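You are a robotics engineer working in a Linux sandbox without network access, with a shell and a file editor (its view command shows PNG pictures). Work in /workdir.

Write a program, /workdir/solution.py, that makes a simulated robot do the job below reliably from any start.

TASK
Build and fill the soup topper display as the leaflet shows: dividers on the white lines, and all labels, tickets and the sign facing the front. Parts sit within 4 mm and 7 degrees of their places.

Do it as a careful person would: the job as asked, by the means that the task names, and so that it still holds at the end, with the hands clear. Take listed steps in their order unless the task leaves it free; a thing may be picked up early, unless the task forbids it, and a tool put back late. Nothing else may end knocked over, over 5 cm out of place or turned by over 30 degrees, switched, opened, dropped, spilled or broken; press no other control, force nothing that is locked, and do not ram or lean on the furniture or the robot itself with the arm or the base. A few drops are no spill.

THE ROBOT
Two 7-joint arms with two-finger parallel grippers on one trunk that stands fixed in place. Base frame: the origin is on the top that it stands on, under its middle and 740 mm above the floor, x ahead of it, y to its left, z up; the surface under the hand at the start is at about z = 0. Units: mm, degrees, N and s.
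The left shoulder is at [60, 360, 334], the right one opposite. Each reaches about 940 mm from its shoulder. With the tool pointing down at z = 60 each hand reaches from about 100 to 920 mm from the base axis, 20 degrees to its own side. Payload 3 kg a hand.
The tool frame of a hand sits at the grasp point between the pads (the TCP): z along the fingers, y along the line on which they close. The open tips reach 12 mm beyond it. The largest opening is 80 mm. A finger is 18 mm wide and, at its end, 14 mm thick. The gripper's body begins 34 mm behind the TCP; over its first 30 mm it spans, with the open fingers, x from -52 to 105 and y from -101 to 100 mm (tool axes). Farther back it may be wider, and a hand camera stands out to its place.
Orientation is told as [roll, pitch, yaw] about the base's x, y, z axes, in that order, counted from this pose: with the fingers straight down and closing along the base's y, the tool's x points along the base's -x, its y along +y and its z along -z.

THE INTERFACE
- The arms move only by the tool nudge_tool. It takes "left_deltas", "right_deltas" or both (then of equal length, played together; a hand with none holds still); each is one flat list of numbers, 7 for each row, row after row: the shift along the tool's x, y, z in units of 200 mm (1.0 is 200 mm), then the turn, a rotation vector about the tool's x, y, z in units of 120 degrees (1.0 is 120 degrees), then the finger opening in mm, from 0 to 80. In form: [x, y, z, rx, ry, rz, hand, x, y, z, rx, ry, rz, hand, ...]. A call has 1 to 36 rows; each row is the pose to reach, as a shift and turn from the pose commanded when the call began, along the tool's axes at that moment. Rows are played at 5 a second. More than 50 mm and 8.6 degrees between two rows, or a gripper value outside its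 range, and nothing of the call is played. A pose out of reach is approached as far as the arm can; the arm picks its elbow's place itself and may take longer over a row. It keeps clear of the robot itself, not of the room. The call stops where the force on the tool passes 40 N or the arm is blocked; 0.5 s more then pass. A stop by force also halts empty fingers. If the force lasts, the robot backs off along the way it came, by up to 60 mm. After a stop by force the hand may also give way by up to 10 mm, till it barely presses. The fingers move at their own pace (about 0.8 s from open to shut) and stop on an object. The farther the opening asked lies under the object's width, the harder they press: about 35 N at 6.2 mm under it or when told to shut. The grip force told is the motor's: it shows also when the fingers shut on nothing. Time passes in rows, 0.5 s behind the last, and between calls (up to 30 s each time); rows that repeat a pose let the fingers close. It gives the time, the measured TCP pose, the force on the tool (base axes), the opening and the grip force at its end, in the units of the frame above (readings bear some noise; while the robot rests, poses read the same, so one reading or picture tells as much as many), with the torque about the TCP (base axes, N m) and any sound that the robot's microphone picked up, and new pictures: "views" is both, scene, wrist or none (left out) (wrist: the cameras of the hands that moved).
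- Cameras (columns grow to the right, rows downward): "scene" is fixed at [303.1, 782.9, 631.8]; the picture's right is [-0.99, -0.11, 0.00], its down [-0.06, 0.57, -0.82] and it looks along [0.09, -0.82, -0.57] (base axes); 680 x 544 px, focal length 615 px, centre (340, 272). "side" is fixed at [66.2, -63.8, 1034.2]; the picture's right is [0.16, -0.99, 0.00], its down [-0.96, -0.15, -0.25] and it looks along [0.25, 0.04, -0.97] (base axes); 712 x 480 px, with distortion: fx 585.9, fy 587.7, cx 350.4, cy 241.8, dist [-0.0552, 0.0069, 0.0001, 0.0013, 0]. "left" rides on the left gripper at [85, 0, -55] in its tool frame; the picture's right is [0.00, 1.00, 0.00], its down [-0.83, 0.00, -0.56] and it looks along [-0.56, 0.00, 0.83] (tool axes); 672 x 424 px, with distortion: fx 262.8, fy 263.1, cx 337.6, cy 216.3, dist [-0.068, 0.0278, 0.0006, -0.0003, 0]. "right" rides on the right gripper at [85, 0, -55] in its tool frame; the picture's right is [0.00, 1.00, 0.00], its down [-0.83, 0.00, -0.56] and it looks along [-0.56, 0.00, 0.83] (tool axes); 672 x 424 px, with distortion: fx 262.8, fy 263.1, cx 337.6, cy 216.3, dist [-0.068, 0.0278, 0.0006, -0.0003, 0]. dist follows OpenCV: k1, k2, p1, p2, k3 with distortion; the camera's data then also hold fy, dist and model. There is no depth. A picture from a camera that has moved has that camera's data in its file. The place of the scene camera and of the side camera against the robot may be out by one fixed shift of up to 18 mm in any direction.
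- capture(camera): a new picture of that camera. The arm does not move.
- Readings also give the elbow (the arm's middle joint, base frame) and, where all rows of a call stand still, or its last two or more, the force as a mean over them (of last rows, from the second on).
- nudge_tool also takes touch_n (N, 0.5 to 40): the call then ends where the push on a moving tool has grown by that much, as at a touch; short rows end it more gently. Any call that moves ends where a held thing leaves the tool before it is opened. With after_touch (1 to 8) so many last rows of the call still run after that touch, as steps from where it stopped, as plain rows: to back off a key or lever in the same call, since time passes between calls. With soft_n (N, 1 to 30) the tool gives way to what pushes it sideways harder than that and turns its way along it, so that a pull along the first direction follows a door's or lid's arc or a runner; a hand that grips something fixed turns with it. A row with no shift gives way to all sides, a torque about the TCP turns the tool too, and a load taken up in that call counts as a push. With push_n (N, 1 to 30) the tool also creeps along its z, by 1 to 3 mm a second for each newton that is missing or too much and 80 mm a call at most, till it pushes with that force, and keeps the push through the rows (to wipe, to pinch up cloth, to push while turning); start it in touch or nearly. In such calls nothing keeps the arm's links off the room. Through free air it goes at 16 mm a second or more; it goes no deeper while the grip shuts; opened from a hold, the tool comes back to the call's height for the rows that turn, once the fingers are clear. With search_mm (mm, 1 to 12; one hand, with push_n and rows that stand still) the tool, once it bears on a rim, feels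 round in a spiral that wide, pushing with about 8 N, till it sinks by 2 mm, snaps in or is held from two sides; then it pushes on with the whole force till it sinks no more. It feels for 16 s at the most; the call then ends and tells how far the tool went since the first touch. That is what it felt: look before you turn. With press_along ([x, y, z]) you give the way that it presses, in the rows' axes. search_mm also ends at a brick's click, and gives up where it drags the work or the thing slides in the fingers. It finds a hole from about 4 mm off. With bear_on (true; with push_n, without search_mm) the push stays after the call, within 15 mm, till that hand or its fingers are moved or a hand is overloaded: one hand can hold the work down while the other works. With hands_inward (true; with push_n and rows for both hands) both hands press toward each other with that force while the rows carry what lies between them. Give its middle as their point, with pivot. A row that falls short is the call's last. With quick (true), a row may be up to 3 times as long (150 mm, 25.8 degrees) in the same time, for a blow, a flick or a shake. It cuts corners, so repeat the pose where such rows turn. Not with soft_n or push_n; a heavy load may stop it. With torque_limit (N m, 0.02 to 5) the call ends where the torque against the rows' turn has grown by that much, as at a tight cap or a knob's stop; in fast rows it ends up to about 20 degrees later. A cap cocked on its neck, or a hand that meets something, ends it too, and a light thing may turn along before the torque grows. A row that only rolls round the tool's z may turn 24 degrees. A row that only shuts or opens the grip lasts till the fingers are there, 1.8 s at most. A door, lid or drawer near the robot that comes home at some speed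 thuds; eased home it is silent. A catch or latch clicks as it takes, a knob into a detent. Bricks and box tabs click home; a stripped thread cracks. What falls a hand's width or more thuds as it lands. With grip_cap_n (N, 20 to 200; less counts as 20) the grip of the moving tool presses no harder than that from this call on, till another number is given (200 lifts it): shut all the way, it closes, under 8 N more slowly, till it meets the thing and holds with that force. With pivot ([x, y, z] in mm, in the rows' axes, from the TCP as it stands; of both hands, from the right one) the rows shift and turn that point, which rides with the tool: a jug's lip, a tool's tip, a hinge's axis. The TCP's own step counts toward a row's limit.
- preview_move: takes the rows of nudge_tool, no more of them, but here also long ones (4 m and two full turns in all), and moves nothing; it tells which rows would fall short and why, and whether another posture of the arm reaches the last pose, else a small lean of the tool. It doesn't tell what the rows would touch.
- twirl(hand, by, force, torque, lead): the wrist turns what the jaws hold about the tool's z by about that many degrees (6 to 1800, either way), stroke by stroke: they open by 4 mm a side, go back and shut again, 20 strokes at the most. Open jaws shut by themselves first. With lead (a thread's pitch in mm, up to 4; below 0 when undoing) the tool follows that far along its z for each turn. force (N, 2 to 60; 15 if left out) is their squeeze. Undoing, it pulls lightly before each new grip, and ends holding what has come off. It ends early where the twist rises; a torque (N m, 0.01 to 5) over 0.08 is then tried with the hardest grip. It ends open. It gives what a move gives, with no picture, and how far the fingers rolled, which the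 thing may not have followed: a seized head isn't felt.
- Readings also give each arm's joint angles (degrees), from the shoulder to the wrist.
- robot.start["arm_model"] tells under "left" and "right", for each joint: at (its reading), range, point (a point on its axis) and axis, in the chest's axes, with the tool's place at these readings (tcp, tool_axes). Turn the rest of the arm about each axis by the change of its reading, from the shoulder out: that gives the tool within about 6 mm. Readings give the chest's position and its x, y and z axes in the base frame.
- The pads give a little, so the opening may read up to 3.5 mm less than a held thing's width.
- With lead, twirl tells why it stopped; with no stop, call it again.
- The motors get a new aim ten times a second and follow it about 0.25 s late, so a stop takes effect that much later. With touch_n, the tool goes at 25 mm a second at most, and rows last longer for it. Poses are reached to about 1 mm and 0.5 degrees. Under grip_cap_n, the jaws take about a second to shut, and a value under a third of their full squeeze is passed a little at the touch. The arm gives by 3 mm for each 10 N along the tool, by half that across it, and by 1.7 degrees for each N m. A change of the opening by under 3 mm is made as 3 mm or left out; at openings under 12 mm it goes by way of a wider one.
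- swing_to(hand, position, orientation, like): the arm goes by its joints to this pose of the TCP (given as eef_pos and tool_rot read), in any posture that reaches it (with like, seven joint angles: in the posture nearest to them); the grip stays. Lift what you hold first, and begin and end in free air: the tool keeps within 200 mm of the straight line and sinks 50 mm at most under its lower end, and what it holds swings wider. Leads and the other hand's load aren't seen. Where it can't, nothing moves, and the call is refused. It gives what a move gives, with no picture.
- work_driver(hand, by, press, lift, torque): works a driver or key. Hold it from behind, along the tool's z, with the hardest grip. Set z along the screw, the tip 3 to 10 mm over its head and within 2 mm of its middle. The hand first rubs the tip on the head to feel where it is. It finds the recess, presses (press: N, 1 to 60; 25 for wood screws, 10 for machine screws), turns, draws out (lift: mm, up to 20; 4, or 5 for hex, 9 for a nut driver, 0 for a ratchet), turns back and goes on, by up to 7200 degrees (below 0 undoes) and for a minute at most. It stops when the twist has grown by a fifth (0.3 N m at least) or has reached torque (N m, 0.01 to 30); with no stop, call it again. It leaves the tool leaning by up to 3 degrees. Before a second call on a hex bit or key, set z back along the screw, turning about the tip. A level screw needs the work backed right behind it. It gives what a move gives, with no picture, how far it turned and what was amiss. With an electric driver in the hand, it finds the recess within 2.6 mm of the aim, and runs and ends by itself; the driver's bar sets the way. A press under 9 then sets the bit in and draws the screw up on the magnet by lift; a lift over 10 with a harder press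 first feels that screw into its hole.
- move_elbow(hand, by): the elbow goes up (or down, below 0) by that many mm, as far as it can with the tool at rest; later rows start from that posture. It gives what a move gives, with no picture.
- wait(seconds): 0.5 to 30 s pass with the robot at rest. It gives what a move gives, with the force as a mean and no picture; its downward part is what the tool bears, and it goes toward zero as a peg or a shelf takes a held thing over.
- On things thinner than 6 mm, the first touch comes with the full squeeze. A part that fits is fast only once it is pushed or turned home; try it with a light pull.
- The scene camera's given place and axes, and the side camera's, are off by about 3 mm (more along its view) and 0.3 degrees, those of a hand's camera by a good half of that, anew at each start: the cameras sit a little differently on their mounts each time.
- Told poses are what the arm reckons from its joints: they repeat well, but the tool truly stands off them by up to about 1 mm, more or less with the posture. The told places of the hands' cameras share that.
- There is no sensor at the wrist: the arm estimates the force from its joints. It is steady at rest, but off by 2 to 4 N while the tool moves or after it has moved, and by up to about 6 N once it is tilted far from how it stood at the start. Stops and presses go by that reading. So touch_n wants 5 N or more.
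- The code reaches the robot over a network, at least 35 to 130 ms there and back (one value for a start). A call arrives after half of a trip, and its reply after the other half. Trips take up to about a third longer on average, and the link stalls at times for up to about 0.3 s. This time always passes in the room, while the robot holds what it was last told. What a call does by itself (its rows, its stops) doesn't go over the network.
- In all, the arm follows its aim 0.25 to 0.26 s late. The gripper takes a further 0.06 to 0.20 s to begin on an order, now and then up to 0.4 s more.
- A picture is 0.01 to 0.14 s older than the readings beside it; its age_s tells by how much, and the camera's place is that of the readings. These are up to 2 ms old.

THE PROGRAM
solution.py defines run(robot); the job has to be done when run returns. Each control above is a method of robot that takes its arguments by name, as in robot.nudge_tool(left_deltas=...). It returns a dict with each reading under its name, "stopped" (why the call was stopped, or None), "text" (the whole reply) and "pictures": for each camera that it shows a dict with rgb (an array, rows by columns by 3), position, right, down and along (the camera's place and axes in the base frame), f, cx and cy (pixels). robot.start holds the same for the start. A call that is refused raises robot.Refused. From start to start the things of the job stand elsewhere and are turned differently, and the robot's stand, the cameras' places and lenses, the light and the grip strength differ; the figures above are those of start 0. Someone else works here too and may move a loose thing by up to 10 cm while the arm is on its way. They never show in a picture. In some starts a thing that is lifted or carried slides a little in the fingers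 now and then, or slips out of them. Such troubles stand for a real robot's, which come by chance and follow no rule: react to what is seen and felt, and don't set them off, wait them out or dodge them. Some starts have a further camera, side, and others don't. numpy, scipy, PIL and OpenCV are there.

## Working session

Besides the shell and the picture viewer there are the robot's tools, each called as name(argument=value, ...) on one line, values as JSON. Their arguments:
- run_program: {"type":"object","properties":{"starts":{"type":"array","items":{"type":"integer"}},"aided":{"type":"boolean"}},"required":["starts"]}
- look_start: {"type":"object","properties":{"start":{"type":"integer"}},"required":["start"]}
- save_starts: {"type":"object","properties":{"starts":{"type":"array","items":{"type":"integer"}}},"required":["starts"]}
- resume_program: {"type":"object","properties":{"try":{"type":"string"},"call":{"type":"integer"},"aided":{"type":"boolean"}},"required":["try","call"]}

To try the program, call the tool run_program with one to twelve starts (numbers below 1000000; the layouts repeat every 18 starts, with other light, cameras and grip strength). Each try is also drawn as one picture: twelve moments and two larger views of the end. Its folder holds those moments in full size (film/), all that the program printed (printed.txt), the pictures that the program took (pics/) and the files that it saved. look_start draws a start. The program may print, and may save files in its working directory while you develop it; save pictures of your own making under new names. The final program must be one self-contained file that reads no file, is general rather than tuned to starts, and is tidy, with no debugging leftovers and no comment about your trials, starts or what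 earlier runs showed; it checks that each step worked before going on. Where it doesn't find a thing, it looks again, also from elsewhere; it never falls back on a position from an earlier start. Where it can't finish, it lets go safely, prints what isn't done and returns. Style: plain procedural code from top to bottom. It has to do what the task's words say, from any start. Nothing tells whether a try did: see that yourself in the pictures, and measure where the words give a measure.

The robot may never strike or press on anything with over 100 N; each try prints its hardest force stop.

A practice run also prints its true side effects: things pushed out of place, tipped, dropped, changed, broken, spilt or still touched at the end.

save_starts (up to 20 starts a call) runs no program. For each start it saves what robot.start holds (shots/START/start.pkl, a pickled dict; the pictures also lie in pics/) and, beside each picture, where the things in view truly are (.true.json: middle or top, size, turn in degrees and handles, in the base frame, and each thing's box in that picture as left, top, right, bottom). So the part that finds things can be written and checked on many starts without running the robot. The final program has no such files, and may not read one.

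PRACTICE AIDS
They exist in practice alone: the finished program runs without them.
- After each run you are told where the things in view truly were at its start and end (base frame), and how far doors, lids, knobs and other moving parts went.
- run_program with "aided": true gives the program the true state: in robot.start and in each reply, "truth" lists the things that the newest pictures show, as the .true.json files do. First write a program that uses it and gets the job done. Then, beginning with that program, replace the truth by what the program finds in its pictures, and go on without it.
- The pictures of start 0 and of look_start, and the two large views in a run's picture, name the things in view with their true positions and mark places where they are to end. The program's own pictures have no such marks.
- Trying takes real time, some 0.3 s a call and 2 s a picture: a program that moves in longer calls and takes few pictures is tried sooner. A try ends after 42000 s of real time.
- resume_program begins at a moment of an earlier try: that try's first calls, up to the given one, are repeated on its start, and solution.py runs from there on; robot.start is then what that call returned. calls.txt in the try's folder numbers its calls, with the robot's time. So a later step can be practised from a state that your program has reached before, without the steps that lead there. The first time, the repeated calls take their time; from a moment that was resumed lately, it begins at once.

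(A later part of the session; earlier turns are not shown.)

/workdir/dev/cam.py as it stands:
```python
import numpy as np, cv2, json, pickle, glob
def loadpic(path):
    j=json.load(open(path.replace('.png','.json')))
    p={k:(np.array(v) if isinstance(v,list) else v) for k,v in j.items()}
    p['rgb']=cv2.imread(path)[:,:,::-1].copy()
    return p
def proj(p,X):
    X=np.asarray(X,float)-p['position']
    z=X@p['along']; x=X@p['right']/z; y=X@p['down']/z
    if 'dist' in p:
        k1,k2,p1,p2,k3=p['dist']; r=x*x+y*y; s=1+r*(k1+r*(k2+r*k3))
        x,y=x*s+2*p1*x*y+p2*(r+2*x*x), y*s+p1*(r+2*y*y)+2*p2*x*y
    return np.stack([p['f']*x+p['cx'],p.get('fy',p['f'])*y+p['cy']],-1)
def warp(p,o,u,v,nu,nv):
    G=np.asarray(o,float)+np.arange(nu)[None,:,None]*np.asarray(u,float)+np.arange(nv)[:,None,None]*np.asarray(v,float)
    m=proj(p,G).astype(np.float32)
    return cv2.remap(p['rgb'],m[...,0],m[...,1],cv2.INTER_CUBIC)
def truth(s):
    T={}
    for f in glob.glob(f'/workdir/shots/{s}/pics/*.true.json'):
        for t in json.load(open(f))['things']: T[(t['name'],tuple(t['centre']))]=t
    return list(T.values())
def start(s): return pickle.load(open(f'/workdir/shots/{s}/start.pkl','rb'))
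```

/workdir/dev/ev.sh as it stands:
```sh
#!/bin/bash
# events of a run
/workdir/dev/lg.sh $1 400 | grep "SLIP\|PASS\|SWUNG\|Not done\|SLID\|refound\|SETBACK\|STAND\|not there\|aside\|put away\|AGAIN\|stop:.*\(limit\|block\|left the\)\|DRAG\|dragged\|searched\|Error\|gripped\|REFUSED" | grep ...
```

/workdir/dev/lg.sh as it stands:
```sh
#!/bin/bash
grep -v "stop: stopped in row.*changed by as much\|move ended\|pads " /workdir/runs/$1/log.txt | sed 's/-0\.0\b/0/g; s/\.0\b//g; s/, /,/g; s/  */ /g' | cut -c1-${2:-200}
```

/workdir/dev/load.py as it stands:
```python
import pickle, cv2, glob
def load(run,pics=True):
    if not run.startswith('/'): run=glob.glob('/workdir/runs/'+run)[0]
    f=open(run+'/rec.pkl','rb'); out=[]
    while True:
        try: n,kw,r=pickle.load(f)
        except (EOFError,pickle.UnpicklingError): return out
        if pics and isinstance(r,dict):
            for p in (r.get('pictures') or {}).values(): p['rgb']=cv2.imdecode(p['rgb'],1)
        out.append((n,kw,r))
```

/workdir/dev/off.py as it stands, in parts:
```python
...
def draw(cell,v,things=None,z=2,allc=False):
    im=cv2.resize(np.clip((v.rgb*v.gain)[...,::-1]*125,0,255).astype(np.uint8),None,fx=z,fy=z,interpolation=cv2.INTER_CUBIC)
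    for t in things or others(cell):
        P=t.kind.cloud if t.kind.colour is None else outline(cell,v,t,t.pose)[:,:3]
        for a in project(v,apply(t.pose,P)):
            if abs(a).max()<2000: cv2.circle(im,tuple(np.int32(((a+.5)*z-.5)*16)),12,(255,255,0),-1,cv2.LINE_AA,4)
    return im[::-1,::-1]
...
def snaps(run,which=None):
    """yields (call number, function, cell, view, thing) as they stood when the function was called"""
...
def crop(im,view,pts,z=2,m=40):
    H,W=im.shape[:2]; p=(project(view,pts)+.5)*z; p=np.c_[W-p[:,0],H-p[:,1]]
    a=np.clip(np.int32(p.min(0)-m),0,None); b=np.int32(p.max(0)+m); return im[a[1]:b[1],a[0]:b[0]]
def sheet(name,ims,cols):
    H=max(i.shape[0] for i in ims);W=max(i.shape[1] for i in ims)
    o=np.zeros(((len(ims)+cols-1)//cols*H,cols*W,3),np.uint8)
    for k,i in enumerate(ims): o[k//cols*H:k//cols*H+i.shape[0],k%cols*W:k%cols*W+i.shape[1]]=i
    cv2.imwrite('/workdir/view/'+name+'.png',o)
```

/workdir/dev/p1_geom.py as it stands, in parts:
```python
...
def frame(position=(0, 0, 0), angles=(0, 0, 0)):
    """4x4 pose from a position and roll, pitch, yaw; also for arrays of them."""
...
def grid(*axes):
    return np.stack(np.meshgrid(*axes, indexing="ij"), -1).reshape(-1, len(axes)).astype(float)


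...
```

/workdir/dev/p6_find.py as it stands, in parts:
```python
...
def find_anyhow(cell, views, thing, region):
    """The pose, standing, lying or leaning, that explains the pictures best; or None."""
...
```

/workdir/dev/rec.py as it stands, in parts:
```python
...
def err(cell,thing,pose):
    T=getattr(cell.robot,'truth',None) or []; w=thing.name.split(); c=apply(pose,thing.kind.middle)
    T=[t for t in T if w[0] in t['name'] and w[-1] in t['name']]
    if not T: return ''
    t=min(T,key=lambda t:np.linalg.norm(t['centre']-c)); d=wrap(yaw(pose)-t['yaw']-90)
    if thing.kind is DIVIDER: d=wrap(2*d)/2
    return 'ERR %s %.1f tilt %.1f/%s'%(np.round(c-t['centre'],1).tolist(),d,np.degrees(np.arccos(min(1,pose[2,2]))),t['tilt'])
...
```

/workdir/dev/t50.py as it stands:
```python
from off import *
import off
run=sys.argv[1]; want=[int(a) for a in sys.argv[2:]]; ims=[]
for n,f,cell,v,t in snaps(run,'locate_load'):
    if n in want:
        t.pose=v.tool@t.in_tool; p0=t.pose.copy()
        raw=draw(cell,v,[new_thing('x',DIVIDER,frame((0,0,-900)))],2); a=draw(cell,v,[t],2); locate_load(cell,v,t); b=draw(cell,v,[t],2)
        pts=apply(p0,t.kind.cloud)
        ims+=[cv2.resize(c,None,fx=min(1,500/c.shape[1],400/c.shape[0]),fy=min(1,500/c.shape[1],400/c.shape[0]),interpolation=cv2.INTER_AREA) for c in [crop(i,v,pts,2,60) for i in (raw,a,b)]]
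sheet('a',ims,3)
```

run_program(starts=[19,22,23,24], aided=true)

```text
start 19: the program ran to its end; ended at 640 s after 472 calls; force stops 0; side effects: none; picture: runs/022_start19/film.png
truly, at the start (base frame, mm): lane divider middle [363.0, 312.0, 29.0], turned -95.0 degrees; lane divider middle [359.0, 270.0, 29.0], turned -95.0 degrees; lane divider middle [355.0, 228.0, 29.0], turned -95.0 degrees; lane divider middle [351.0, 186.0, 29.0], turned -95.0 degrees; header sign middle [457.0, 239.0, 83.0], turned -95.0 degrees; herb salt carton middle [257.0, -46.0, 31.0], turned 2.0 degrees; herb salt carton middle [459.0, -130.0, 31.0], turned 4.0 degrees; green price ticket middle [259.0, 258.0, 30.0], turned -95.0 degrees; crouton carton middle [362.0, -149.0, 46.0], turned 70.0 degrees; crouton carton middle [458.0, -331.0, 46.0], turned -45.0 degrees; yellow price ticket middle [265.0, 321.0, 30.0], turned -95.0 degrees; chili oil bottle middle [460.0, -203.0, 53.0], turned 155.0 degrees; chili oil bottle middle [555.0, -295.0, 53.0], turned -112.0 degrees; red price ticket middle [253.0, 195.0, 30.0], turned -95.0 degrees; leaflet middle [645.0, -5.0, 133.0], turned -96.0 degrees; display base middle [418.0, 8.0, 20.0], turned -90.0 degrees
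truly, at the end (base frame, mm): lane divider middle [417.0, -64.0, 31.0], turned -90.0 degrees; lane divider middle [417.0, -28.0, 31.0], turned -90.0 degrees; lane divider middle [417.0, 32.0, 31.0], turned -90.0 degrees; lane divider middle [417.0, 80.0, 31.0], turned -90.0 degrees; header sign middle [495.0, 8.0, 85.0], turned -90.0 degrees; herb salt carton middle [439.0, -45.0, 43.0], turned -90.0 degrees; herb salt carton middle [397.0, -45.0, 43.0], turned -90.0 degrees; green price ticket middle [338.0, -46.0, 32.0], turned -90.0 degrees; crouton carton middle [395.0, 4.0, 58.0], turned -90.0 degrees; crouton carton middle [440.0, 2.0, 58.0], turned -90.0 degrees; yellow price ticket middle [339.0, 2.0, 32.0], turned -90.0 degrees; chili oil bottle middle [440.0, 56.0, 65.0], turned -92.0 degrees; chili oil bottle middle [396.0, 56.0, 65.0], turned -88.0 degrees; red price ticket middle [339.0, 56.0, 32.0], turned -90.0 degrees; drying board middle [298.0, 800.0, 20.0], turned -90.0 degrees

start 22: the program ran to its end; ended at 665 s after 543 calls; force stops 0; side effects: none; picture: runs/022_start22/film.png
truly, at the start (base frame, mm): lane divider middle [315.0, 309.0, 29.0], turned -94.0 degrees; lane divider middle [312.0, 267.0, 29.0], turned -94.0 degrees; lane divider middle [309.0, 225.0, 29.0], turned -94.0 degrees; lane divider middle [306.0, 183.0, 29.0], turned -94.0 degrees; header sign middle [411.0, 239.0, 83.0], turned -94.0 degrees; herb salt carton middle [514.0, -332.0, 31.0], turned -87.0 degrees; herb salt carton middle [399.0, -321.0, 31.0], turned -29.0 degrees; green price ticket middle [213.0, 252.0, 30.0], turned -94.0 degrees; crouton carton middle [208.0, -311.0, 46.0], turned 161.0 degrees; crouton carton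 middle [306.0, -343.0, 46.0], turned 135.0 degrees; yellow price ticket middle [217.0, 315.0, 30.0], turned -94.0 degrees; chili oil bottle middle [392.0, -223.0, 53.0], turned 13.0 degrees; chili oil bottle middle [275.0, 41.0, 53.0], turned 2.0 degrees; red price ticket middle [209.0, 190.0, 30.0], turned -94.0 degrees; leaflet middle [641.0, 103.0, 133.0], turned -87.0 degrees; display base middle [418.0, 8.0, 20.0], turned -90.0 degrees
truly, at the end (base frame, mm): lane divider middle [417.0, -64.0, 31.0], turned -90.0 degrees; lane divider middle [417.0, -28.0, 31.0], turned -90.0 degrees; lane divider middle [417.0, 32.0, 31.0], turned -90.0 degrees; lane divider middle [418.0, 80.0, 31.0], turned 90.0 degrees; header sign middle [495.0, 8.0, 85.0], turned -90.0 degrees; herb salt carton middle [397.0, -46.0, 43.0], turned -90.0 degrees; herb salt carton middle [439.0, -46.0, 43.0], turned -90.0 degrees; green price ticket middle [338.0, -46.0, 32.0], turned -90.0 degrees; crouton carton middle [397.0, 1.0, 58.0], turned -89.0 degrees; crouton carton middle [440.0, 4.0, 58.0], turned -90.0 degrees; yellow price ticket middle [339.0, 2.0, 32.0], turned -90.0 degrees; chili oil bottle middle [397.0, 56.0, 65.0], turned -91.0 degrees; chili oil bottle middle [441.0, 56.0, 65.0], turned -92.0 degrees; red price ticket middle [339.0, 56.0, 32.0], turned -90.0 degrees; drying board middle [298.0, 800.0, 20.0], turned -90.0 degrees

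start 23: the program ran to its end; ended at 702 s after 506 calls; force stops 0; side effects: none; picture: runs/022_start23/film.png
truly, at the start (base frame, mm): lane divider middle [298.0, 305.0, 29.0], turned -64.0 degrees; lane divider middle [316.0, 267.0, 29.0], turned -64.0 degrees; lane divider middle [334.0, 230.0, 29.0], turned -64.0 degrees; lane divider middle [353.0, 192.0, 29.0], turned -64.0 degrees; header sign middle [416.0, 292.0, 83.0], turned -64.0 degrees; herb salt carton middle [226.0, -106.0, 31.0], turned -129.0 degrees; herb salt carton middle [327.0, -287.0, 31.0], turned -123.0 degrees; green price ticket middle [237.0, 206.0, 30.0], turned -64.0 degrees; crouton carton middle [320.0, -485.0, 46.0], turned -130.0 degrees; crouton carton middle [105.0, -223.0, 46.0], turned 158.0 degrees; yellow price ticket middle [210.0, 263.0, 30.0], turned -64.0 degrees; chili oil bottle middle [401.0, -398.0, 53.0], turned 138.0 degrees; chili oil bottle middle [317.0, -190.0, 53.0], turned 106.0 degrees; red price ticket middle [265.0, 149.0, 30.0], turned -64.0 degrees; leaflet middle [613.0, -151.0, 133.0], turned -96.0 degrees; parts block middle [325.0, 248.0, 18.0], turned -64.0 degrees
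truly, at the end (base frame, mm): lane divider middle [369.0, -114.0, 31.0], turned -90.0 degrees; lane divider middle [368.0, -78.0, 31.0], turned -90.0 degrees; lane divider middle [368.0, -19.0, 31.0], turned -90.0 degrees; lane divider middle [369.0, 29.0, 31.0], turned -90.0 degrees; header sign middle [444.0, -42.0, 85.0], turned -89.0 degrees; herb salt carton middle [390.0, -96.0, 43.0], turned -90.0 degrees; herb salt carton middle [348.0, -98.0, 43.0], turned -90.0 degrees; green price ticket middle [290.0, -97.0, 32.0], turned -90.0 degrees; crouton carton middle [390.0, -49.0, 58.0], turned -90.0 degrees; crouton carton middle [346.0, -49.0, 58.0], turned -90.0 degrees; yellow price ticket middle [289.0, -49.0, 32.0], turned -90.0 degrees; chili oil bottle middle [345.0, 3.0, 65.0], turned -95.0 degrees; chili oil bottle middle [391.0, 5.0, 65.0], turned -92.0 degrees; red price ticket middle [289.0, 5.0, 32.0], turned -89.0 degrees; drying board middle [248.0, 750.0, 20.0], turned -90.0 degrees

start 24: the program ran to its end; ended at 795 s after 646 calls; force stops 1, the hardest at 58 N; side effects: none; picture: runs/022_start24/film.png
truly, at the start (base frame, mm): lane divider middle [345.0, 237.0, 29.0], turned -91.0 degrees; lane divider middle [344.0, 195.0, 29.0], turned -91.0 degrees; lane divider middle [343.0, 153.0, 29.0], turned -91.0 degrees; lane divider middle [342.0, 111.0, 29.0], turned -91.0 degrees; header sign middle [444.0, 172.0, 83.0], turned -91.0 degrees; herb salt carton middle [316.0, -421.0, 31.0], turned 174.0 degrees; herb salt carton middle [467.0, -278.0, 31.0], turned -153.0 degrees; green price ticket middle [246.0, 176.0, 30.0], turned -91.0 degrees; crouton carton middle [486.0, -361.0, 46.0], turned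 -52.0 degrees; crouton carton middle [169.0, -227.0, 46.0], turned -100.0 degrees; yellow price ticket middle [247.0, 239.0, 30.0], turned -91.0 degrees; chili oil bottle middle [349.0, -192.0, 53.0], turned 6.0 degrees; chili oil bottle middle [344.0, -319.0, 53.0], turned -36.0 degrees; red price ticket middle [244.0, 114.0, 30.0], turned -91.0 degrees; leaflet middle [585.0, 32.0, 133.0], turned -88.0 degrees; parts block middle [344.0, 174.0, 18.0], turned -91.0 degrees
truly, at the end (base frame, mm): lane divider middle [367.0, -114.0, 31.0], turned -90.0 degrees; lane divider middle [367.0, -78.0, 31.0], turned -90.0 degrees; lane divider middle [367.0, -18.0, 31.0], turned -90.0 degrees; lane divider middle [367.0, 30.0, 31.0], turned -90.0 degrees; header sign middle [445.0, -42.0, 85.0], turned -90.0 degrees; herb salt carton middle [347.0, -95.0, 43.0], turned -90.0 degrees; herb salt carton middle [388.0, -96.0, 43.0], turned -90.0 degrees; green price ticket middle [289.0, -95.0, 32.0], turned -90.0 degrees; crouton carton middle [390.0, -47.0, 58.0], turned -90.0 degrees; crouton carton middle [346.0, -49.0, 58.0], turned -90.0 degrees; yellow price ticket middle [289.0, -48.0, 32.0], turned -89.0 degrees; chili oil bottle middle [346.0, 7.0, 65.0], turned -89.0 degrees; chili oil bottle middle [390.0, 6.0, 65.0], turned -93.0 degrees; red price ticket middle [290.0, 6.0, 32.0], turned -90.0 degrees
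```

```bash
cd /workdir/dev && sed -i 's/\\|gripped//' ev.sh && for s in 19 22 23 24; do echo "== $s"; ./ev.sh 022_start$s 150; tail -1 ../runs/022_start$s/log.txt; done
```

```text
== 19
[120] SLIDE right [356.8,229.2,25,0,0,-5.6] [376.8,229.2,25,0,0,-5.6]
[235] aside: crouton carton [360.5,-147,0]
[411] STEP chili bottle [-21.5,48] 552.1 AGAIN
[452] held sign ERR [1,-0.1,0.1] 0 tilt 0.3/0 SLID [-1,1,3]
[458] searched: [1.3,-2.6,1] [-0.1,-0.1,1.6]
[472] cpu 28.9
== 22
[124] SLIDE right [310.6,225.7,25,0,0,-3.6] [366.2,226.5,25,0,0,-15.6]
[193] aside: chili bottle [275.2,41.1,0]
[233] held red ticket ERR [0.6,4.1,-0.2] 0.2 tilt 0.2/0 SLID [4,-1,-1]
[239] searched: [-0.6,-1,2.2] [-1,0.6,2.6]
[252] SLIDE right [365.4,228.5,25,0,0,-15] [309.8,227.5,25,0,0,-3.2]
[452] SETBACK there is no clear way for the left hand
[465] SWUNG left [93,26,-21,130,112,-31,-43] [9,4,3,117,0,58,12]
[543] cpu 35.8
== 23
[143] searched: [-0.2,-1.2,0.6] [-1,-0.9,1.6]
[165] aside: chili bottle [317.1,-189.2,0]
[246] searched: [0.4,-1.8,0.6] [1.2,-2.3,-0.5]
[446] STEP chili bottle [-21.5,48] 609.9 AGAIN
[506] cpu 27.6
== 24
[154] aside: chili bottle [350.2,-192.2,0]
[220] stop 13 (right hand): at 58 N 
[222] searched: [-0.6,-1.1,0.6] [2.5,-0.1,-0.6]
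[252] searched: [0.3,-0.2,0.3] [2.2,-1.5,0.7]
[352] aside: chili bottle [344.4,-318.5,0]
[361] REFUSED swing_to it found no way there; nothing moved
[473] SETBACK the left hand was stopped
[593] held sign ERR [0.1,-0.4,-0.4] -0.2 tilt 0.1/0 SLID [-1,0,2]
[595] held sign ERR [0,-1.5,-0.6] 0.2 tilt 0.5/2 SLID [0,0,2]
[597] held sign ERR [0,-3.6,-2.3] -0.3 tilt 0.2/4 SLID [0,1,-3]
[599] held sign ERR [0.4,-0.1,-1.1] 0.1 tilt 0.1/1 SLID [0,0,2]
[604] searched: [1.9,-0.7,0] [0.9,1,0.6]
[615] STEP chili bottle [-21.5,48] 752.3 AGAIN
[644] cpu 41.6
```

run_program(starts=[26,27,28,29,30,31], aided=true)

```text
start 26: the program ran to its end; ended at 742 s after 546 calls; force stops 0; side effects: none; picture: runs/023_start26/film.png
truly, at the start (base frame, mm): lane divider middle [347.0, 330.0, 29.0], turned -103.0 degrees; lane divider middle [338.0, 289.0, 29.0], turned -103.0 degrees; lane divider middle [328.0, 248.0, 29.0], turned -103.0 degrees; lane divider middle [319.0, 207.0, 29.0], turned -103.0 degrees; header sign middle [431.0, 246.0, 83.0], turned -103.0 degrees; herb salt carton middle [381.0, -397.0, 31.0], turned -125.0 degrees; herb salt carton middle [529.0, -282.0, 31.0], turned 124.0 degrees; green price ticket middle [237.0, 291.0, 30.0], turned -103.0 degrees; crouton carton middle [340.0, -185.0, 46.0], turned -153.0 degrees; crouton carton middle [256.0, -169.0, 46.0], turned -173.0 degrees; yellow price ticket middle [252.0, 352.0, 30.0], turned -103.0 degrees; chili oil bottle middle [220.0, -382.0, 53.0], turned 93.0 degrees; chili oil bottle middle [193.0, -46.0, 53.0], turned 179.0 degrees; red price ticket middle [223.0, 229.0, 30.0], turned -103.0 degrees; leaflet middle [674.0, 64.0, 133.0], turned -93.0 degrees; display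 base middle [418.0, 8.0, 20.0], turned -90.0 degrees
truly, at the end (base frame, mm): lane divider middle [417.0, -64.0, 31.0], turned -90.0 degrees; lane divider middle [418.0, -28.0, 31.0], turned -90.0 degrees; lane divider middle [417.0, 32.0, 31.0], turned -90.0 degrees; lane divider middle [418.0, 81.0, 31.0], turned 90.0 degrees; header sign middle [493.0, 8.0, 85.0], turned -90.0 degrees; herb salt carton middle [440.0, -46.0, 43.0], turned -90.0 degrees; herb salt carton middle [397.0, -45.0, 43.0], turned -90.0 degrees; green price ticket middle [339.0, -46.0, 32.0], turned -90.0 degrees; crouton carton middle [440.0, 3.0, 58.0], turned -90.0 degrees; crouton carton middle [397.0, 3.0, 58.0], turned -90.0 degrees; yellow price ticket middle [339.0, 2.0, 32.0], turned -90.0 degrees; chili oil bottle middle [395.0, 56.0, 65.0], turned -88.0 degrees; chili oil bottle middle [441.0, 56.0, 65.0], turned -91.0 degrees; red price ticket middle [339.0, 56.0, 32.0], turned -90.0 degrees

start 27: the program ran to its end; ended at 779 s after 664 calls; force stops 0; side effects: none; picture: runs/023_start27/film.png
truly, at the start (base frame, mm): lane divider middle [362.0, 353.0, 29.0], turned -70.0 degrees; lane divider middle [377.0, 314.0, 29.0], turned -70.0 degrees; lane divider middle [391.0, 274.0, 29.0], turned -70.0 degrees; lane divider middle [406.0, 235.0, 29.0], turned -70.0 degrees; header sign middle [478.0, 329.0, 83.0], turned -70.0 degrees; herb salt carton middle [300.0, -163.0, 31.0], turned -73.0 degrees; herb salt carton middle [161.0, -27.0, 31.0], turned -150.0 degrees; green price ticket middle [292.0, 260.0, 30.0], turned -70.0 degrees; crouton carton middle [422.0, -417.0, 46.0], turned -27.0 degrees; crouton carton middle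 [573.0, -340.0, 46.0], turned -158.0 degrees; yellow price ticket middle [270.0, 319.0, 30.0], turned -70.0 degrees; chili oil bottle middle [204.0, -286.0, 53.0], turned 34.0 degrees; chili oil bottle middle [425.0, -249.0, 53.0], turned 89.0 degrees; red price ticket middle [314.0, 201.0, 30.0], turned -70.0 degrees; parts block middle [384.0, 294.0, 18.0], turned -70.0 degrees; leaflet middle [678.0, -10.0, 133.0], turned -91.0 degrees
truly, at the end (base frame, mm): lane divider middle [418.0, -64.0, 31.0], turned -90.0 degrees; lane divider middle [418.0, -28.0, 31.0], turned -90.0 degrees; lane divider middle [418.0, 32.0, 31.0], turned -90.0 degrees; lane divider middle [418.0, 80.0, 31.0], turned -90.0 degrees; header sign middle [495.0, 8.0, 85.0], turned -90.0 degrees; herb salt carton middle [438.0, -45.0, 43.0], turned -90.0 degrees; herb salt carton middle [397.0, -44.0, 43.0], turned -90.0 degrees; green price ticket middle [339.0, -46.0, 32.0], turned -90.0 degrees; crouton carton middle [395.0, 1.0, 58.0], turned -90.0 degrees; crouton carton middle [439.0, 2.0, 58.0], turned -90.0 degrees; yellow price ticket middle [339.0, 2.0, 32.0], turned -90.0 degrees; chili oil bottle middle [397.0, 55.0, 65.0], turned -92.0 degrees; chili oil bottle middle [439.0, 57.0, 65.0], turned -91.0 degrees; red price ticket middle [339.0, 56.0, 32.0], turned -90.0 degrees; drying board middle [298.0, 800.0, 20.0], turned -90.0 degrees; cover plate middle [243.0, 840.0, 15.0], turned -90.0 degrees

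start 28: the program ran to its end; ended at 671 s after 466 calls; force stops 0; side effects: none; picture: runs/023_start28/film.png
truly, at the start (base frame, mm): lane divider middle [280.0, 310.0, 29.0], turned -75.0 degrees; lane divider middle [291.0, 270.0, 29.0], turned -75.0 degrees; lane divider middle [302.0, 229.0, 29.0], turned -75.0 degrees; lane divider middle [312.0, 189.0, 29.0], turned -75.0 degrees; header sign middle [393.0, 275.0, 83.0], turned -75.0 degrees; herb salt carton middle [430.0, -320.0, 31.0], turned 39.0 degrees; herb salt carton middle [460.0, -244.0, 31.0], turned -140.0 degrees; green price ticket middle [202.0, 225.0, 30.0], turned -75.0 degrees; crouton carton middle [302.0, -422.0, 46.0], turned -140.0 degrees; crouton carton middle [388.0, -243.0, 46.0], turned 57.0 degrees; yellow price ticket middle [185.0, 286.0, 30.0], turned -75.0 degrees; chili oil bottle middle [181.0, -135.0, 53.0], turned -1.0 degrees; chili oil bottle middle [510.0, -355.0, 53.0], turned 77.0 degrees; red price ticket middle [218.0, 164.0, 30.0], turned -75.0 degrees; leaflet middle [608.0, 16.0, 133.0], turned -86.0 degrees; parts block middle [296.0, 250.0, 18.0], turned -75.0 degrees
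truly, at the end (base frame, mm): lane divider middle [368.0, -114.0, 31.0], turned -90.0 degrees; lane divider middle [368.0, -78.0, 31.0], turned -90.0 degrees; lane divider middle [368.0, -18.0, 31.0], turned -90.0 degrees; lane divider middle [369.0, 30.0, 31.0], turned -90.0 degrees; header sign middle [443.0, -42.0, 85.0], turned -90.0 degrees; herb salt carton middle [389.0, -97.0, 43.0], turned -90.0 degrees; herb salt carton middle [345.0, -96.0, 43.0], turned -90.0 degrees; green price ticket middle [289.0, -96.0, 32.0], turned -90.0 degrees; crouton carton middle [346.0, -48.0, 58.0], turned -90.0 degrees; crouton carton middle [389.0, -48.0, 58.0], turned -90.0 degrees; yellow price ticket middle [289.0, -47.0, 32.0], turned -90.0 degrees; chili oil bottle middle [348.0, 6.0, 65.0], turned -92.0 degrees; chili oil bottle middle [390.0, 5.0, 65.0], turned -91.0 degrees; red price ticket middle [289.0, 6.0, 32.0], turned -90.0 degrees; drying board middle [248.0, 750.0, 20.0], turned -90.0 degrees; cover plate middle [193.0, 790.0, 15.0], turned -90.0 degrees

start 29: the program ran to its end; ended at 2828 s after 1851 calls; force stops 1, the hardest at 48 N; side effects: none; picture: runs/023_start29/film.png
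truly, at the start (base frame, mm): lane divider middle [301.0, 313.0, 29.0], turned -83.0 degrees; lane divider middle [307.0, 271.0, 29.0], turned -83.0 degrees; lane divider middle [312.0, 229.0, 29.0], turned -83.0 degrees; lane divider middle [317.0, 188.0, 29.0], turned -83.0 degrees; header sign middle [409.0, 263.0, 83.0], turned -83.0 degrees; herb salt carton middle [229.0, 1.0, 31.0], turned 130.0 degrees; herb salt carton middle [112.0, -232.0, 31.0], turned 145.0 degrees; green price ticket middle [212.0, 238.0, 30.0], turned -83.0 degrees; crouton carton middle [386.0, -224.0, 46.0], turned 106.0 degrees; crouton carton middle [294.0, -196.0, 46.0], turned -70.0 degrees; yellow price ticket middle [204.0, 300.0, 30.0], turned -83.0 degrees; chili oil bottle middle [433.0, -460.0, 53.0], turned -167.0 degrees; chili oil bottle middle [159.0, -41.0, 53.0], turned -42.0 degrees; red price ticket middle [220.0, 175.0, 30.0], turned -83.0 degrees; leaflet middle [617.0, -30.0, 133.0], turned -89.0 degrees; parts block middle [309.0, 250.0, 18.0], turned -83.0 degrees
truly, at the end (base frame, mm): lane divider middle [368.0, -114.0, 31.0], turned -90.0 degrees; lane divider middle [368.0, -78.0, 31.0], turned -90.0 degrees; lane divider middle [368.0, -18.0, 31.0], turned -90.0 degrees; lane divider middle [368.0, 30.0, 31.0], turned -90.0 degrees; header sign middle [425.0, -25.0, 84.0], turned -98.0 degrees; herb salt carton middle [389.0, -96.0, 43.0], turned -90.0 degrees; herb salt carton middle [347.0, -95.0, 43.0], turned -90.0 degrees; green price ticket middle [289.0, -96.0, 32.0], turned -90.0 degrees; crouton carton middle [389.0, -49.0, 58.0], turned -90.0 degrees; crouton carton middle [346.0, -47.0, 58.0], turned -90.0 degrees; yellow price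 ticket middle [289.0, -48.0, 32.0], turned -90.0 degrees; chili oil bottle middle [389.0, 6.0, 65.0], turned -88.0 degrees; chili oil bottle middle [346.0, 7.0, 65.0], turned -88.0 degrees; red price ticket middle [289.0, 6.0, 32.0], turned -90.0 degrees; leaflet middle [617.0, -30.0, 133.0], turned -89.0 degrees; display base middle [368.0, -42.0, 20.0], turned -90.0 degrees
Not done: sign (the sign is not to be seen)

start 30: the program ran to its end; ended at 686 s after 548 calls; force stops 1, the hardest at 54 N; side effects: none; picture: runs/023_start30/film.png
truly, at the start (base frame, mm): lane divider middle [374.0, 336.0, 29.0], turned -103.0 degrees; lane divider middle [364.0, 296.0, 29.0], turned -103.0 degrees; lane divider middle [355.0, 255.0, 29.0], turned -103.0 degrees; lane divider middle [345.0, 214.0, 29.0], turned -103.0 degrees; header sign middle [457.0, 252.0, 83.0], turned -103.0 degrees; herb salt carton middle [430.0, -139.0, 31.0], turned -145.0 degrees; herb salt carton middle [317.0, -165.0, 31.0], turned 18.0 degrees; green price ticket middle [264.0, 298.0, 30.0], turned -103.0 degrees; crouton carton middle [235.0, -347.0, 46.0], turned -105.0 degrees; crouton carton middle [455.0, -278.0, 46.0], turned -158.0 degrees; yellow price ticket middle [279.0, 359.0, 30.0], turned -103.0 degrees; chili oil bottle middle [412.0, -381.0, 53.0], turned -140.0 degrees; chili oil bottle middle [661.0, -313.0, 53.0], turned -36.0 degrees; red price ticket middle [250.0, 237.0, 30.0], turned -103.0 degrees; leaflet middle [668.0, 16.0, 133.0], turned -88.0 degrees; display base middle [418.0, 8.0, 20.0], turned -90.0 degrees
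truly, at the end (base frame, mm): lane divider middle [417.0, -65.0, 31.0], turned -89.0 degrees; lane divider middle [416.0, -29.0, 31.0], turned -89.0 degrees; lane divider middle [415.0, 31.0, 31.0], turned -89.0 degrees; lane divider middle [414.0, 79.0, 31.0], turned -89.0 degrees; header sign middle [492.0, 9.0, 85.0], turned -89.0 degrees; herb salt carton middle [439.0, -47.0, 43.0], turned -89.0 degrees; herb salt carton middle [396.0, -46.0, 43.0], turned -89.0 degrees; green price ticket middle [337.0, -48.0, 32.0], turned -89.0 degrees; crouton carton middle [394.0, 1.0, 58.0], turned -89.0 degrees; crouton carton middle [437.0, 0.0, 58.0], turned -89.0 degrees; yellow price ticket middle [336.0, 0.0, 32.0], turned -89.0 degrees; chili oil bottle middle [394.0, 56.0, 65.0], turned -86.0 degrees; chili oil bottle middle [435.0, 56.0, 65.0], turned -86.0 degrees; red price ticket middle [336.0, 53.0, 32.0], turned -89.0 degrees; drying board middle [298.0, 800.0, 20.0], turned -90.0 degrees; cover plate middle [243.0, 840.0, 15.0], turned -90.0 degrees

start 31: the program ran to its end; ended at 618 s after 482 calls; force stops 0; side effects: none; picture: runs/023_start31/film.png
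truly, at the start (base frame, mm): lane divider middle [315.0, 336.0, 29.0], turned -81.0 degrees; lane divider middle [321.0, 294.0, 29.0], turned -81.0 degrees; lane divider middle [327.0, 253.0, 29.0], turned -81.0 degrees; lane divider middle [334.0, 211.0, 29.0], turned -81.0 degrees; header sign middle [424.0, 289.0, 83.0], turned -81.0 degrees; herb salt carton middle [167.0, -133.0, 31.0], turned -88.0 degrees; herb salt carton middle [336.0, -330.0, 31.0], turned 93.0 degrees; green price ticket middle [227.0, 259.0, 30.0], turned -81.0 degrees; crouton carton middle [247.0, -138.0, 46.0], turned 22.0 degrees; crouton carton middle [553.0, -286.0, 46.0], turned -26.0 degrees; yellow price ticket middle [218.0, 321.0, 30.0], turned -81.0 degrees; chili oil bottle middle [291.0, -217.0, 53.0], turned 58.0 degrees; chili oil bottle middle [374.0, -218.0, 53.0], turned 111.0 degrees; red price ticket middle [237.0, 196.0, 30.0], turned -81.0 degrees; leaflet middle [612.0, 20.0, 133.0], turned -95.0 degrees; display base middle [368.0, 8.0, 20.0], turned -90.0 degrees
truly, at the end (base frame, mm): lane divider middle [367.0, -64.0, 31.0], turned -90.0 degrees; lane divider middle [367.0, -28.0, 31.0], turned -90.0 degrees; lane divider middle [368.0, 32.0, 31.0], turned -90.0 degrees; lane divider middle [369.0, 80.0, 31.0], turned -90.0 degrees; header sign middle [444.0, 8.0, 85.0], turned -90.0 degrees; herb salt carton middle [390.0, -46.0, 43.0], turned -90.0 degrees; herb salt carton middle [346.0, -47.0, 43.0], turned -90.0 degrees; green price ticket middle [289.0, -46.0, 32.0], turned -90.0 degrees; crouton carton middle [390.0, 1.0, 58.0], turned -90.0 degrees; crouton carton middle [345.0, 3.0, 58.0], turned -90.0 degrees; yellow price ticket middle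 [288.0, 3.0, 32.0], turned -90.0 degrees; chili oil bottle middle [348.0, 56.0, 65.0], turned -91.0 degrees; chili oil bottle middle [390.0, 56.0, 65.0], turned -88.0 degrees; red price ticket middle [289.0, 56.0, 32.0], turned -90.0 degrees
```

```bash
cd /workdir/dev && for s in 26 27 28 30 31; do echo "== $s"; ./ev.sh 023_start$s 130 | grep -v "SLIDE\|aside"; done; echo == 29;  ./ev.sh 023_start29 130 | head -24
```

```text
== 26
[157] searched: [-0.6,-0.8,0.3] [-2.2,1.4,0]
[185] searched: [-0.2,-2,-0.2] [-0.9,-0.6,0.6]
[463] REFUSED swing_to it found no way there; nothing moved
[508] STEP chili bottle [-21.5,48] 672.6 AGAIN
[535] STEP chili bottle [21.5,48] 712.9 AGAIN
[535] SETBACK the chili bottle cannot be reached
[536] SWUNG left [56,-10,-12,160,-9,17,12] [10,7,4,110,0,61,15]
== 27
[185] STEP green ticket [-79,-54] 277.1 AGAIN
[490] REFUSED swing_to it found no way there; nothing moved
[493] SETBACK there is no clear way for the left hand
[502] put away chili bottle [380,-211.6,0] 18.7
[506] put away chili bottle [180,-11.6,0] 24.2
[575] SETBACK there is no clear way for the left hand
[604] SWUNG left [63,-9,9,157,2,32,-184] [8,-6,1,136,0,50,9]
[643] held sign ERR [-0.3,-1.2,0] -0.4 tilt 0.5/1 SLID [0,6,-4]
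[651] searched: [0.1,-0.8,-6.1] [0.1,0.9,1.6]
== 28
[190] searched: [0,-0.6,0.2] [-0.3,2.1,1]
== 30
[33] searched: [-2.4,-2.1,10.3] [3.7,-3.4,6.9]
[34] SETBACK the right hand was stopped
[36] put away divider [344.6,214.1,9.9] 6.9
[40] held divider ERR [0.5,-0.4,9.9] 0.1 tilt 0.1/1 SLID [-1,8,2]
[256] stop 2 (right hand): at 54 N 
[256] searched: [-0.3,0.2,0.3] [-0.6,-1.3,1.9]
[398] SETBACK the fingers missed the crouton carton
[419] refound crouton carton [235.2,-347.2,46.4] up [0,0,1] None ERR [0.2,-0.2,0.4] 0.3 tilt 0.1/0
[427] REFUSED swing_to it found no way there; nothing moved
[528] held sign ERR [0.3,0.2,-0.1] -0.1 tilt 0.3/0 SLID [-1,1,3]
[534] searched: [1.4,-1.9,0.3] [-0.5,-0.9,-0.7]
== 31
[159] searched: [0.1,-0.2,0.5] [1.5,-1.5,1.1]
== 29
[94] aside: crouton carton [387.7,-223.4,0]
[164] SLIDE right [312.3,231,25,0,0,7.5] [336.6,202,25,0,0,19.5]
[229] stop 4 (right hand): the held thing left the tool; the commanded pose is now the measured one
[229] SLIP green ticket [245.8,148.7,70.2] 0
[244] REFUSED swing_to it found no way there; nothing moved
[270] refound green ticket [228.4,253,9.5] up [0.3,0.1,0.9] None ERR [3.4,-9,-8.5] -22.7 tilt 22/90
[270] STAND UP green ticket
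[288] DRAG green ticket right [228.4,253,54.2,0,0,120] [252.6,259.5,54.2,0,0,120]
[291] dragged [252.7,259.6,32.7,-0.3,0,120.1] [0.2,0.9,0.6]
[293] REFUSED swing_to it found no way there; nothing moved
[311] refound green ticket [228.7,252.4,14.1] up [0.5,0.2,0.9] None ERR [3.7,-9.6,-3.9] -22.5 tilt 31.5/90
[318] STAND UP green ticket
[331] SETBACK the fingers missed the green ticket
[334] SWUNG right [36,30,39,103,-12,55,-16] [5,5,9,123,-1,51,15]
[337] REFUSED swing_to it found no way there; nothing moved
[351] refound green ticket [236.9,267.5,12.7] up [-1,-0.1,0] None ERR [-0.1,0.5,0.7] -91.2 tilt 90.1/90
[351] STAND UP green ticket
[368] PASS green ticket right [407.5,-6,296.3,53.3,-8.3,66] [393.1,5.4,303,35.3,-43.2,-76.2]
[378] put away green ticket [235.8,190.1,10.4] 61.2
[388] stop 2 (left hand): at 48 N 
[388] searched: [-1.9,0.5,0.7] [-1.3,1,-1.6]
[419] refound green ticket [234.1,189.6,32.8] up [-0.1,0,1] block ERR [0.1,-0.4,2.8] -0.9 tilt 3.1/0
[446] searched: [-0.3,-1.1,1.6] [1.5,0.2,0.7]
[489] SLIDE right [331.3,205.6,25,0,0,18.8] [308.2,233.9,25,0,0,6.9]
```

```bash
cd /workdir/dev && ./ev.sh 023_start29 130 | sed -n 25,50p; ./lg.sh 023_start29 150 | grep -n "STEP sign" | head -3
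```

```text
[545] aside: crouton carton [296.8,-195.5,0]
[555] stop 6 (left hand): the held thing left the tool; the commanded pose is now the measured one
[555] SLIP crouton carton [321.5,-137.6,99.2] 36
[609] refound crouton carton [247.6,-252.9,21.7] up [1,0,0] None ERR [0.6,0.1,1.7] -116 tilt 90.3/90
[609] STAND UP crouton carton
[622] PASS crouton carton left [391.8,13.9,290,-0.2,-32.8,-59.7] [408.2,-14,310.7,-0.1,57.4,-59.9]
[632] put away crouton carton [555,-361.5,0] 16.8
[635] put away crouton carton [555,-361.5,0] 22.4
[638] put away crouton carton [555,-361.5,0] 28.1
[668] refound crouton carton [556.5,-361.4,47] up [0,0,1] None ERR [0.5,0.6,1] 0.4 tilt 0.8/0
[728] REFUSED swing_to it found no way there; nothing moved
[834] stop: stopped (right hand): the held thing left the tool; the commanded pose is now the measured one
[834] SLIP chili bottle [437.9,-462.2,31.4] 0
[858] refound chili bottle [437.3,-462.8,52.7] up [0,0,1] None ERR [0.3,0.2,-0.3] -2.8 tilt 0.1/0
[924] held sign ERR [-0.1,1.4,0] -0.1 tilt 0.3/0 SLID [0,0,2]
[926] held sign ERR [-0.2,-1,-1] -0.1 tilt 0.2/2 SLID [-1,1,3]
[943] SETBACK the sign is not where it was
[960] refound sign [443,-39,84.5] up [0,0,1] base ERR [0,-13,-0.5] -0.6 tilt 0.9/0
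[960] STEP sign [75,0] 1358.8 AGAIN
[971] held sign ERR [0.5,-14.3,0.4] 0.1 tilt 0/0 SLID [0,13,1]
[986] SETBACK the sign is not where it was
[1004] refound sign [443.3,-38.7,84.5] up [0,0,1] base ERR [0.3,-13.7,-0.5] -0.9 tilt 0.6/0
[1004] STEP sign [75,0] 1428.8 AGAIN
[1015] held sign ERR [0.2,-13,0.6] 0 tilt 0/0 SLID [0,14,1]
[1030] SETBACK the sign is not where it was
[1033] SWUNG right [19,-5,41,144,-12,42,109] [6,5,7,123,-1,51,15]
791:[910] STEP sign [75,0] 1285.5 
846:[960] STEP sign [75,0] 1358.8 AGAIN
894:[1004] STEP sign [75,0] 1428.8 AGAIN
```

```bash
cd /workdir/dev && ./lg.sh 023_start29 150 | sed -n 791,826p; python3 t50.py 023_start29 924 926 971
```

```text
[910] STEP sign [75,0] 1285.5 
[910] try sign right [405.8,242.6,143.6,0,0,97] [442.9,-66.1,145.2,-0.2,0.1,90.1] width 6 cost 5.2 room 30
[911] unwound [33,-1,26,144,-17,40,114] [57,-1,2,144,-18,40,114] [33,-1,26,144,-17,40,114] room 30
[913] unwound [33,-1,26,144,-17,40,114] [57,-1,2,144,-18,40,114] [33,-1,26,144,-17,40,114] room 30
[917] block [305,255.6,0] 7 support 0.89 swell -0.32
[917] sign [402.2,266.4,9.7] 7 support 0.69 match 0.61 4513 ERR [-0.5,1.1,-0.4] 0 tilt 3.4/4
[920] gripped 6 41.2 [0.6,1.4,1.2]
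[924] base [368,-41,-0.4] 0 support 0.82 swell -0.04
[924] held sign ERR [-0.1,1.4,0] -0.1 tilt 0.3/0 SLID [0,0,2]
[924] off aim [0.7,-1,0.1,0.1,-2.4,-0.1]
[926] base [368.2,-41,-0.6] 0 support 0.73 swell -0.06
[926] held sign ERR [-0.2,-1,-1] -0.1 tilt 0.2/2 SLID [-1,1,3]
[926] off aim [1.3,0.1,-0.4,-0.1,-3.2,-0.1]
[928] base [368.2,-41.2,-0.5] 0 support 0.79 swell -0.12
[928] held sign ERR [0.6,-3.3,-3.3] -0.1 tilt 0.4/5
[928] off aim [0,-0.2,0,-0.3,0.2,0]
[930] lowered: short 28.1 lateral [0,0] [2,2,-0.6] 6
[932] held sign ERR [-0.6,-6.3,-5.7] 0 tilt 0.4/7
[935] base [367.8,-41.1,-0.6] 0.1 support 0.81 swell -0.08
[935] sign [441.6,-41.6,11.2] 0.1 support 0.59 match 0.89 2708 ERR [-0.5,-15.9,-0.8] 0.1 tilt 0.7/0
[936] unwound [-4,-3,40,141,9,38,-61] [34,-2,1,141,6,38,-58] [30,-2,5,141,6,38,-59] room 30
[940] unwound [33,-21,19,170,14,18,0] [46,-20,1,170,-3,17,11] [45,-20,2,170,-2,17,10] room 30
[943] base [367.8,-41,-0.6] 0.2 support 0.86 swell -0.09
[943] base [368.4,-41.6,-1.5] 0 support 0.75 swell -0.05
[943] crouton carton [347.1,-46.6,11] -0.9 support 0.85 match 0.94 6595 ERR [1.1,0.8,-1] -0.9 tilt 0.5/0
[943] chili bottle [347.8,6.5,10.5] 4.5 support 0.70 match 0.94 1154 ERR [1,-0.3,-1.6] 2.5 tilt 1/0
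[943] chili bottle [390.7,6.2,10.7] 4.1 support 0.78 match 0.99 912 ERR [1.2,0.1,-1.3] 2.1 tilt 0.6/0
[943] sign [443.5,-43.2,11] 1.4 support 0.37 match 0.51 8394 ERR [1.2,-17.9,-1] 1.4 tilt 0.7/0
[943] SETBACK the sign is not where it was
[946] unwound [23,-4,36,144,-13,42,110] [59,-3,0,144,-17,43,113] [57,-3,2,144,-17,43,113] room 30
[953] unwound [82,-8,-59,148,8,33,-84] [26,-4,-2,147,20,34,-92] [28,-4,-4,147,20,34,-92] room 30
[960] base [367.7,-41.3,-0.6] 0 support 0.71 swell -0.13
[960] might be [443,-39,84.5] up [0,0,1] support 0.41 match 0.65 17157 print 0.022 room -2 score 1.01 ERR [0,-13,-0.5] -0.6 tilt 0.9/0
[960] might be [443,-39,84.5] up [0,0,1] support 0.41 match 0.65 17143 print 0.086 room -2 score 0.75 ERR [0,-13,-0.5] 179.4 tilt 0.9/0
[960] might be [443,-39,84.5] up [0,0,1] support 0.42 match 0.65 17131 print 0.087 room -2 score 0.75 ERR [0,-13,-0.5] 179.4 tilt 0.9/0
[960] might be [443,-39,84.5] up [0,0,1] support 0.42 match 0.65 17130 print 0.022 room -2 score 1.01 ERR [0,-13,-0.5] -0.6 tilt 0.9/0
```

View /workdir/view/a.png

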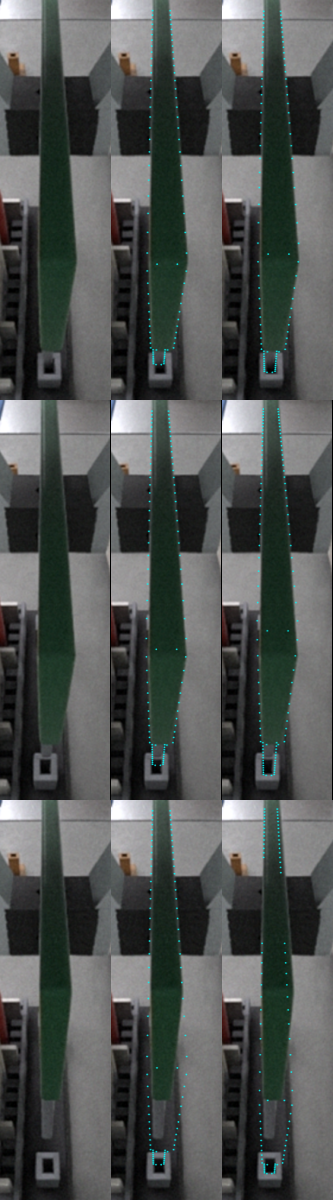

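```bash
cd /workdir/dev && ./lg.sh 023_start29 150 | sed -n 827,846p | cut -c7-; cat > t56.py <<'E'
from off import *
import off
run=sys.argv[1]; want=[int(a) for a in sys.argv[2:] if a.isdigit()]; ims=[]
for n,f,cell,v,t in snaps(run,'find_anyhow'):
    if n in want:
        off.VERB='v' in sys.argv
        t0=time.time(); p=find_anyhow(cell,cell.views,t,*cell.args[0]); off.VERB=False
        print(n,t.name,p is not None and err(cell,t,p),'%.1fs'%(time.time()-t0))
        c=np.array(min([x for x in cell.robot.truth if t.name.split()[0] in x['name'] and t.name.split()[-1] in x['name']],key=lambda x:np.linalg.norm(x['centre']-t.last_pose[:3,3]))['centre'])
        t.pose=p if p is not None else frame((0,0,-900)); r=max(t.kind.size)*.55; z=2 if r>40 else 3
        for w in cell.views: 
            im=crop(draw(cell,w,[t],z),w,c+grid((-r,r),(-r,r),(-r*.8,r*.8)),z,20); s=min(1,330/im.shape[0],330/im.shape[1]); ims.append(cv2.resize(im,None,fx=s,fy=s,interpolation=cv2.INTER_AREA))
sheet('a',ims,4)
E
python3 t56.py 023_start29 270 960
```

```text
might be [444,-41.4,186.8] up [0,0,-1] support 0.36 match 0.67 17593 print 0.079 room 30 score -0.06 ERR [1,-15.4,101.8] -180 tilt 179.4/0
might be [443.9,-41.3,186.8] up [0,0,-1] support 0.36 match 0.67 17577 print 0.018 room 30 score 0.18 ERR [0.9,-15.3,101.8] 0 tilt 179.4/0
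might be [425.7,75.1,87.1] up [-0.4,0.8,0.3] support 0.12 match 0.52 12314 print 0.135 room -2 score 0.11 ERR [-17.3,101.1,2.1] -15.3 tilt 70.8/
might be [425.7,75.1,87.1] up [0.4,-0.8,0.3] support 0.12 match 0.52 12322 print 0.233 room -2 score -0.28 ERR [-17.3,101.1,2.1] 164.7 tilt 70.8
might be [417.5,-27,120.8] up [-0.4,-0.8,-0.4] support 0.14 match 0.57 10829 print 0.163 room -2 score 0.04 ERR [-25.5,-1,35.8] -13.2 tilt 113.4
might be [417.5,-27,120.8] up [0.4,0.8,-0.4] support 0.14 match 0.57 10825 print 0.266 room -2 score -0.37 ERR [-25.5,-1,35.8] 166.8 tilt 113.4/
might be [419.7,73.4,100.6] up [-0.5,0.9,0] support 0.12 match 0.51 7978 print 0.067 room -2 score 0.36 ERR [-23.3,99.4,15.6] -5.1 tilt 91.5/0
might be [419.7,73.4,100.6] up [0.5,-0.9,0] support 0.13 match 0.51 7967 print 0.195 room -2 score -0.14 ERR [-23.3,99.4,15.6] 174.9 tilt 91.5/0
might be [416.2,-27.7,101.3] up [-0.4,-0.9,0] support 0.26 match 0.46 8381 print 0.058 room -2 score 0.49 ERR [-26.8,-1.7,16.3] -0.4 tilt 87.2/0
might be [416.3,-27.6,101.3] up [0.4,0.9,0.1] support 0.26 match 0.46 8394 print 0.169 room -2 score 0.04 ERR [-26.7,-1.6,16.3] 179.6 tilt 87.1/
might be [325.4,-84.3,34] up [0.2,0.9,-0.3] support 0.08 match 0.62 2485 print 0.012 room -67 score -1.30 ERR [-117.6,-58.3,-51] 47.4 tilt 106.8
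might be [325.5,-84.3,34] up [-0.2,-0.9,-0.3] support 0.08 match 0.62 2479 print 0.044 room -67 score -1.43 ERR [-117.5,-58.3,-51] -132.6 tilt 1
might be [405.9,-146.5,7.2] up [0.2,-1,0.2] support 0.07 match 0.50 3153 print 0.010 room -70 score -1.51 ERR [-37.1,-120.5,-77.8] 52.3 tilt 80.
might be [405.9,-146.5,7.1] up [-0.2,1,0.2] support 0.06 match 0.50 3146 print 0.035 room -71 score -1.62 ERR [-37.1,-120.5,-77.9] -127.8 tilt 8
might be [332.4,58.6,67.5] up [0.1,0.8,-0.6] support 0.07 match 0.50 5346 print 0.054 room -44 score -0.90 ERR [-110.6,84.6,-17.5] 129 tilt 127.
might be [332.1,58.3,67.3] up [-0.1,-0.8,-0.6] support 0.08 match 0.50 5324 print 0.018 room -44 score -0.76 ERR [-110.9,84.3,-17.7] -51.1 tilt 
might be [390,113.8,4.1] up [0.1,-0.8,0.6] support 0.11 match 0.52 5131 print 0.056 room -90 score -2.20 ERR [-53,139.8,-80.9] 128.3 tilt 54.9/0
might be [390,113.8,4.1] up [-0.1,0.8,0.6] support 0.11 match 0.52 5134 print 0.009 room -90 score -2.01 ERR [-53,139.8,-80.9] -51.7 tilt 54.9/0
refound sign [443,-39,84.5] up [0,0,1] base ERR [0,-13,-0.5] -0.6 tilt 0.9/0
STEP sign [75,0] 1358.8 AGAIN
270 green ticket ERR [3.4, -9.0, -8.5] -22.7 tilt 22.0/90 4.8s
960 sign ERR [0.0, -13.0, -0.5] -0.6 tilt 0.9/0 5.8s
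```

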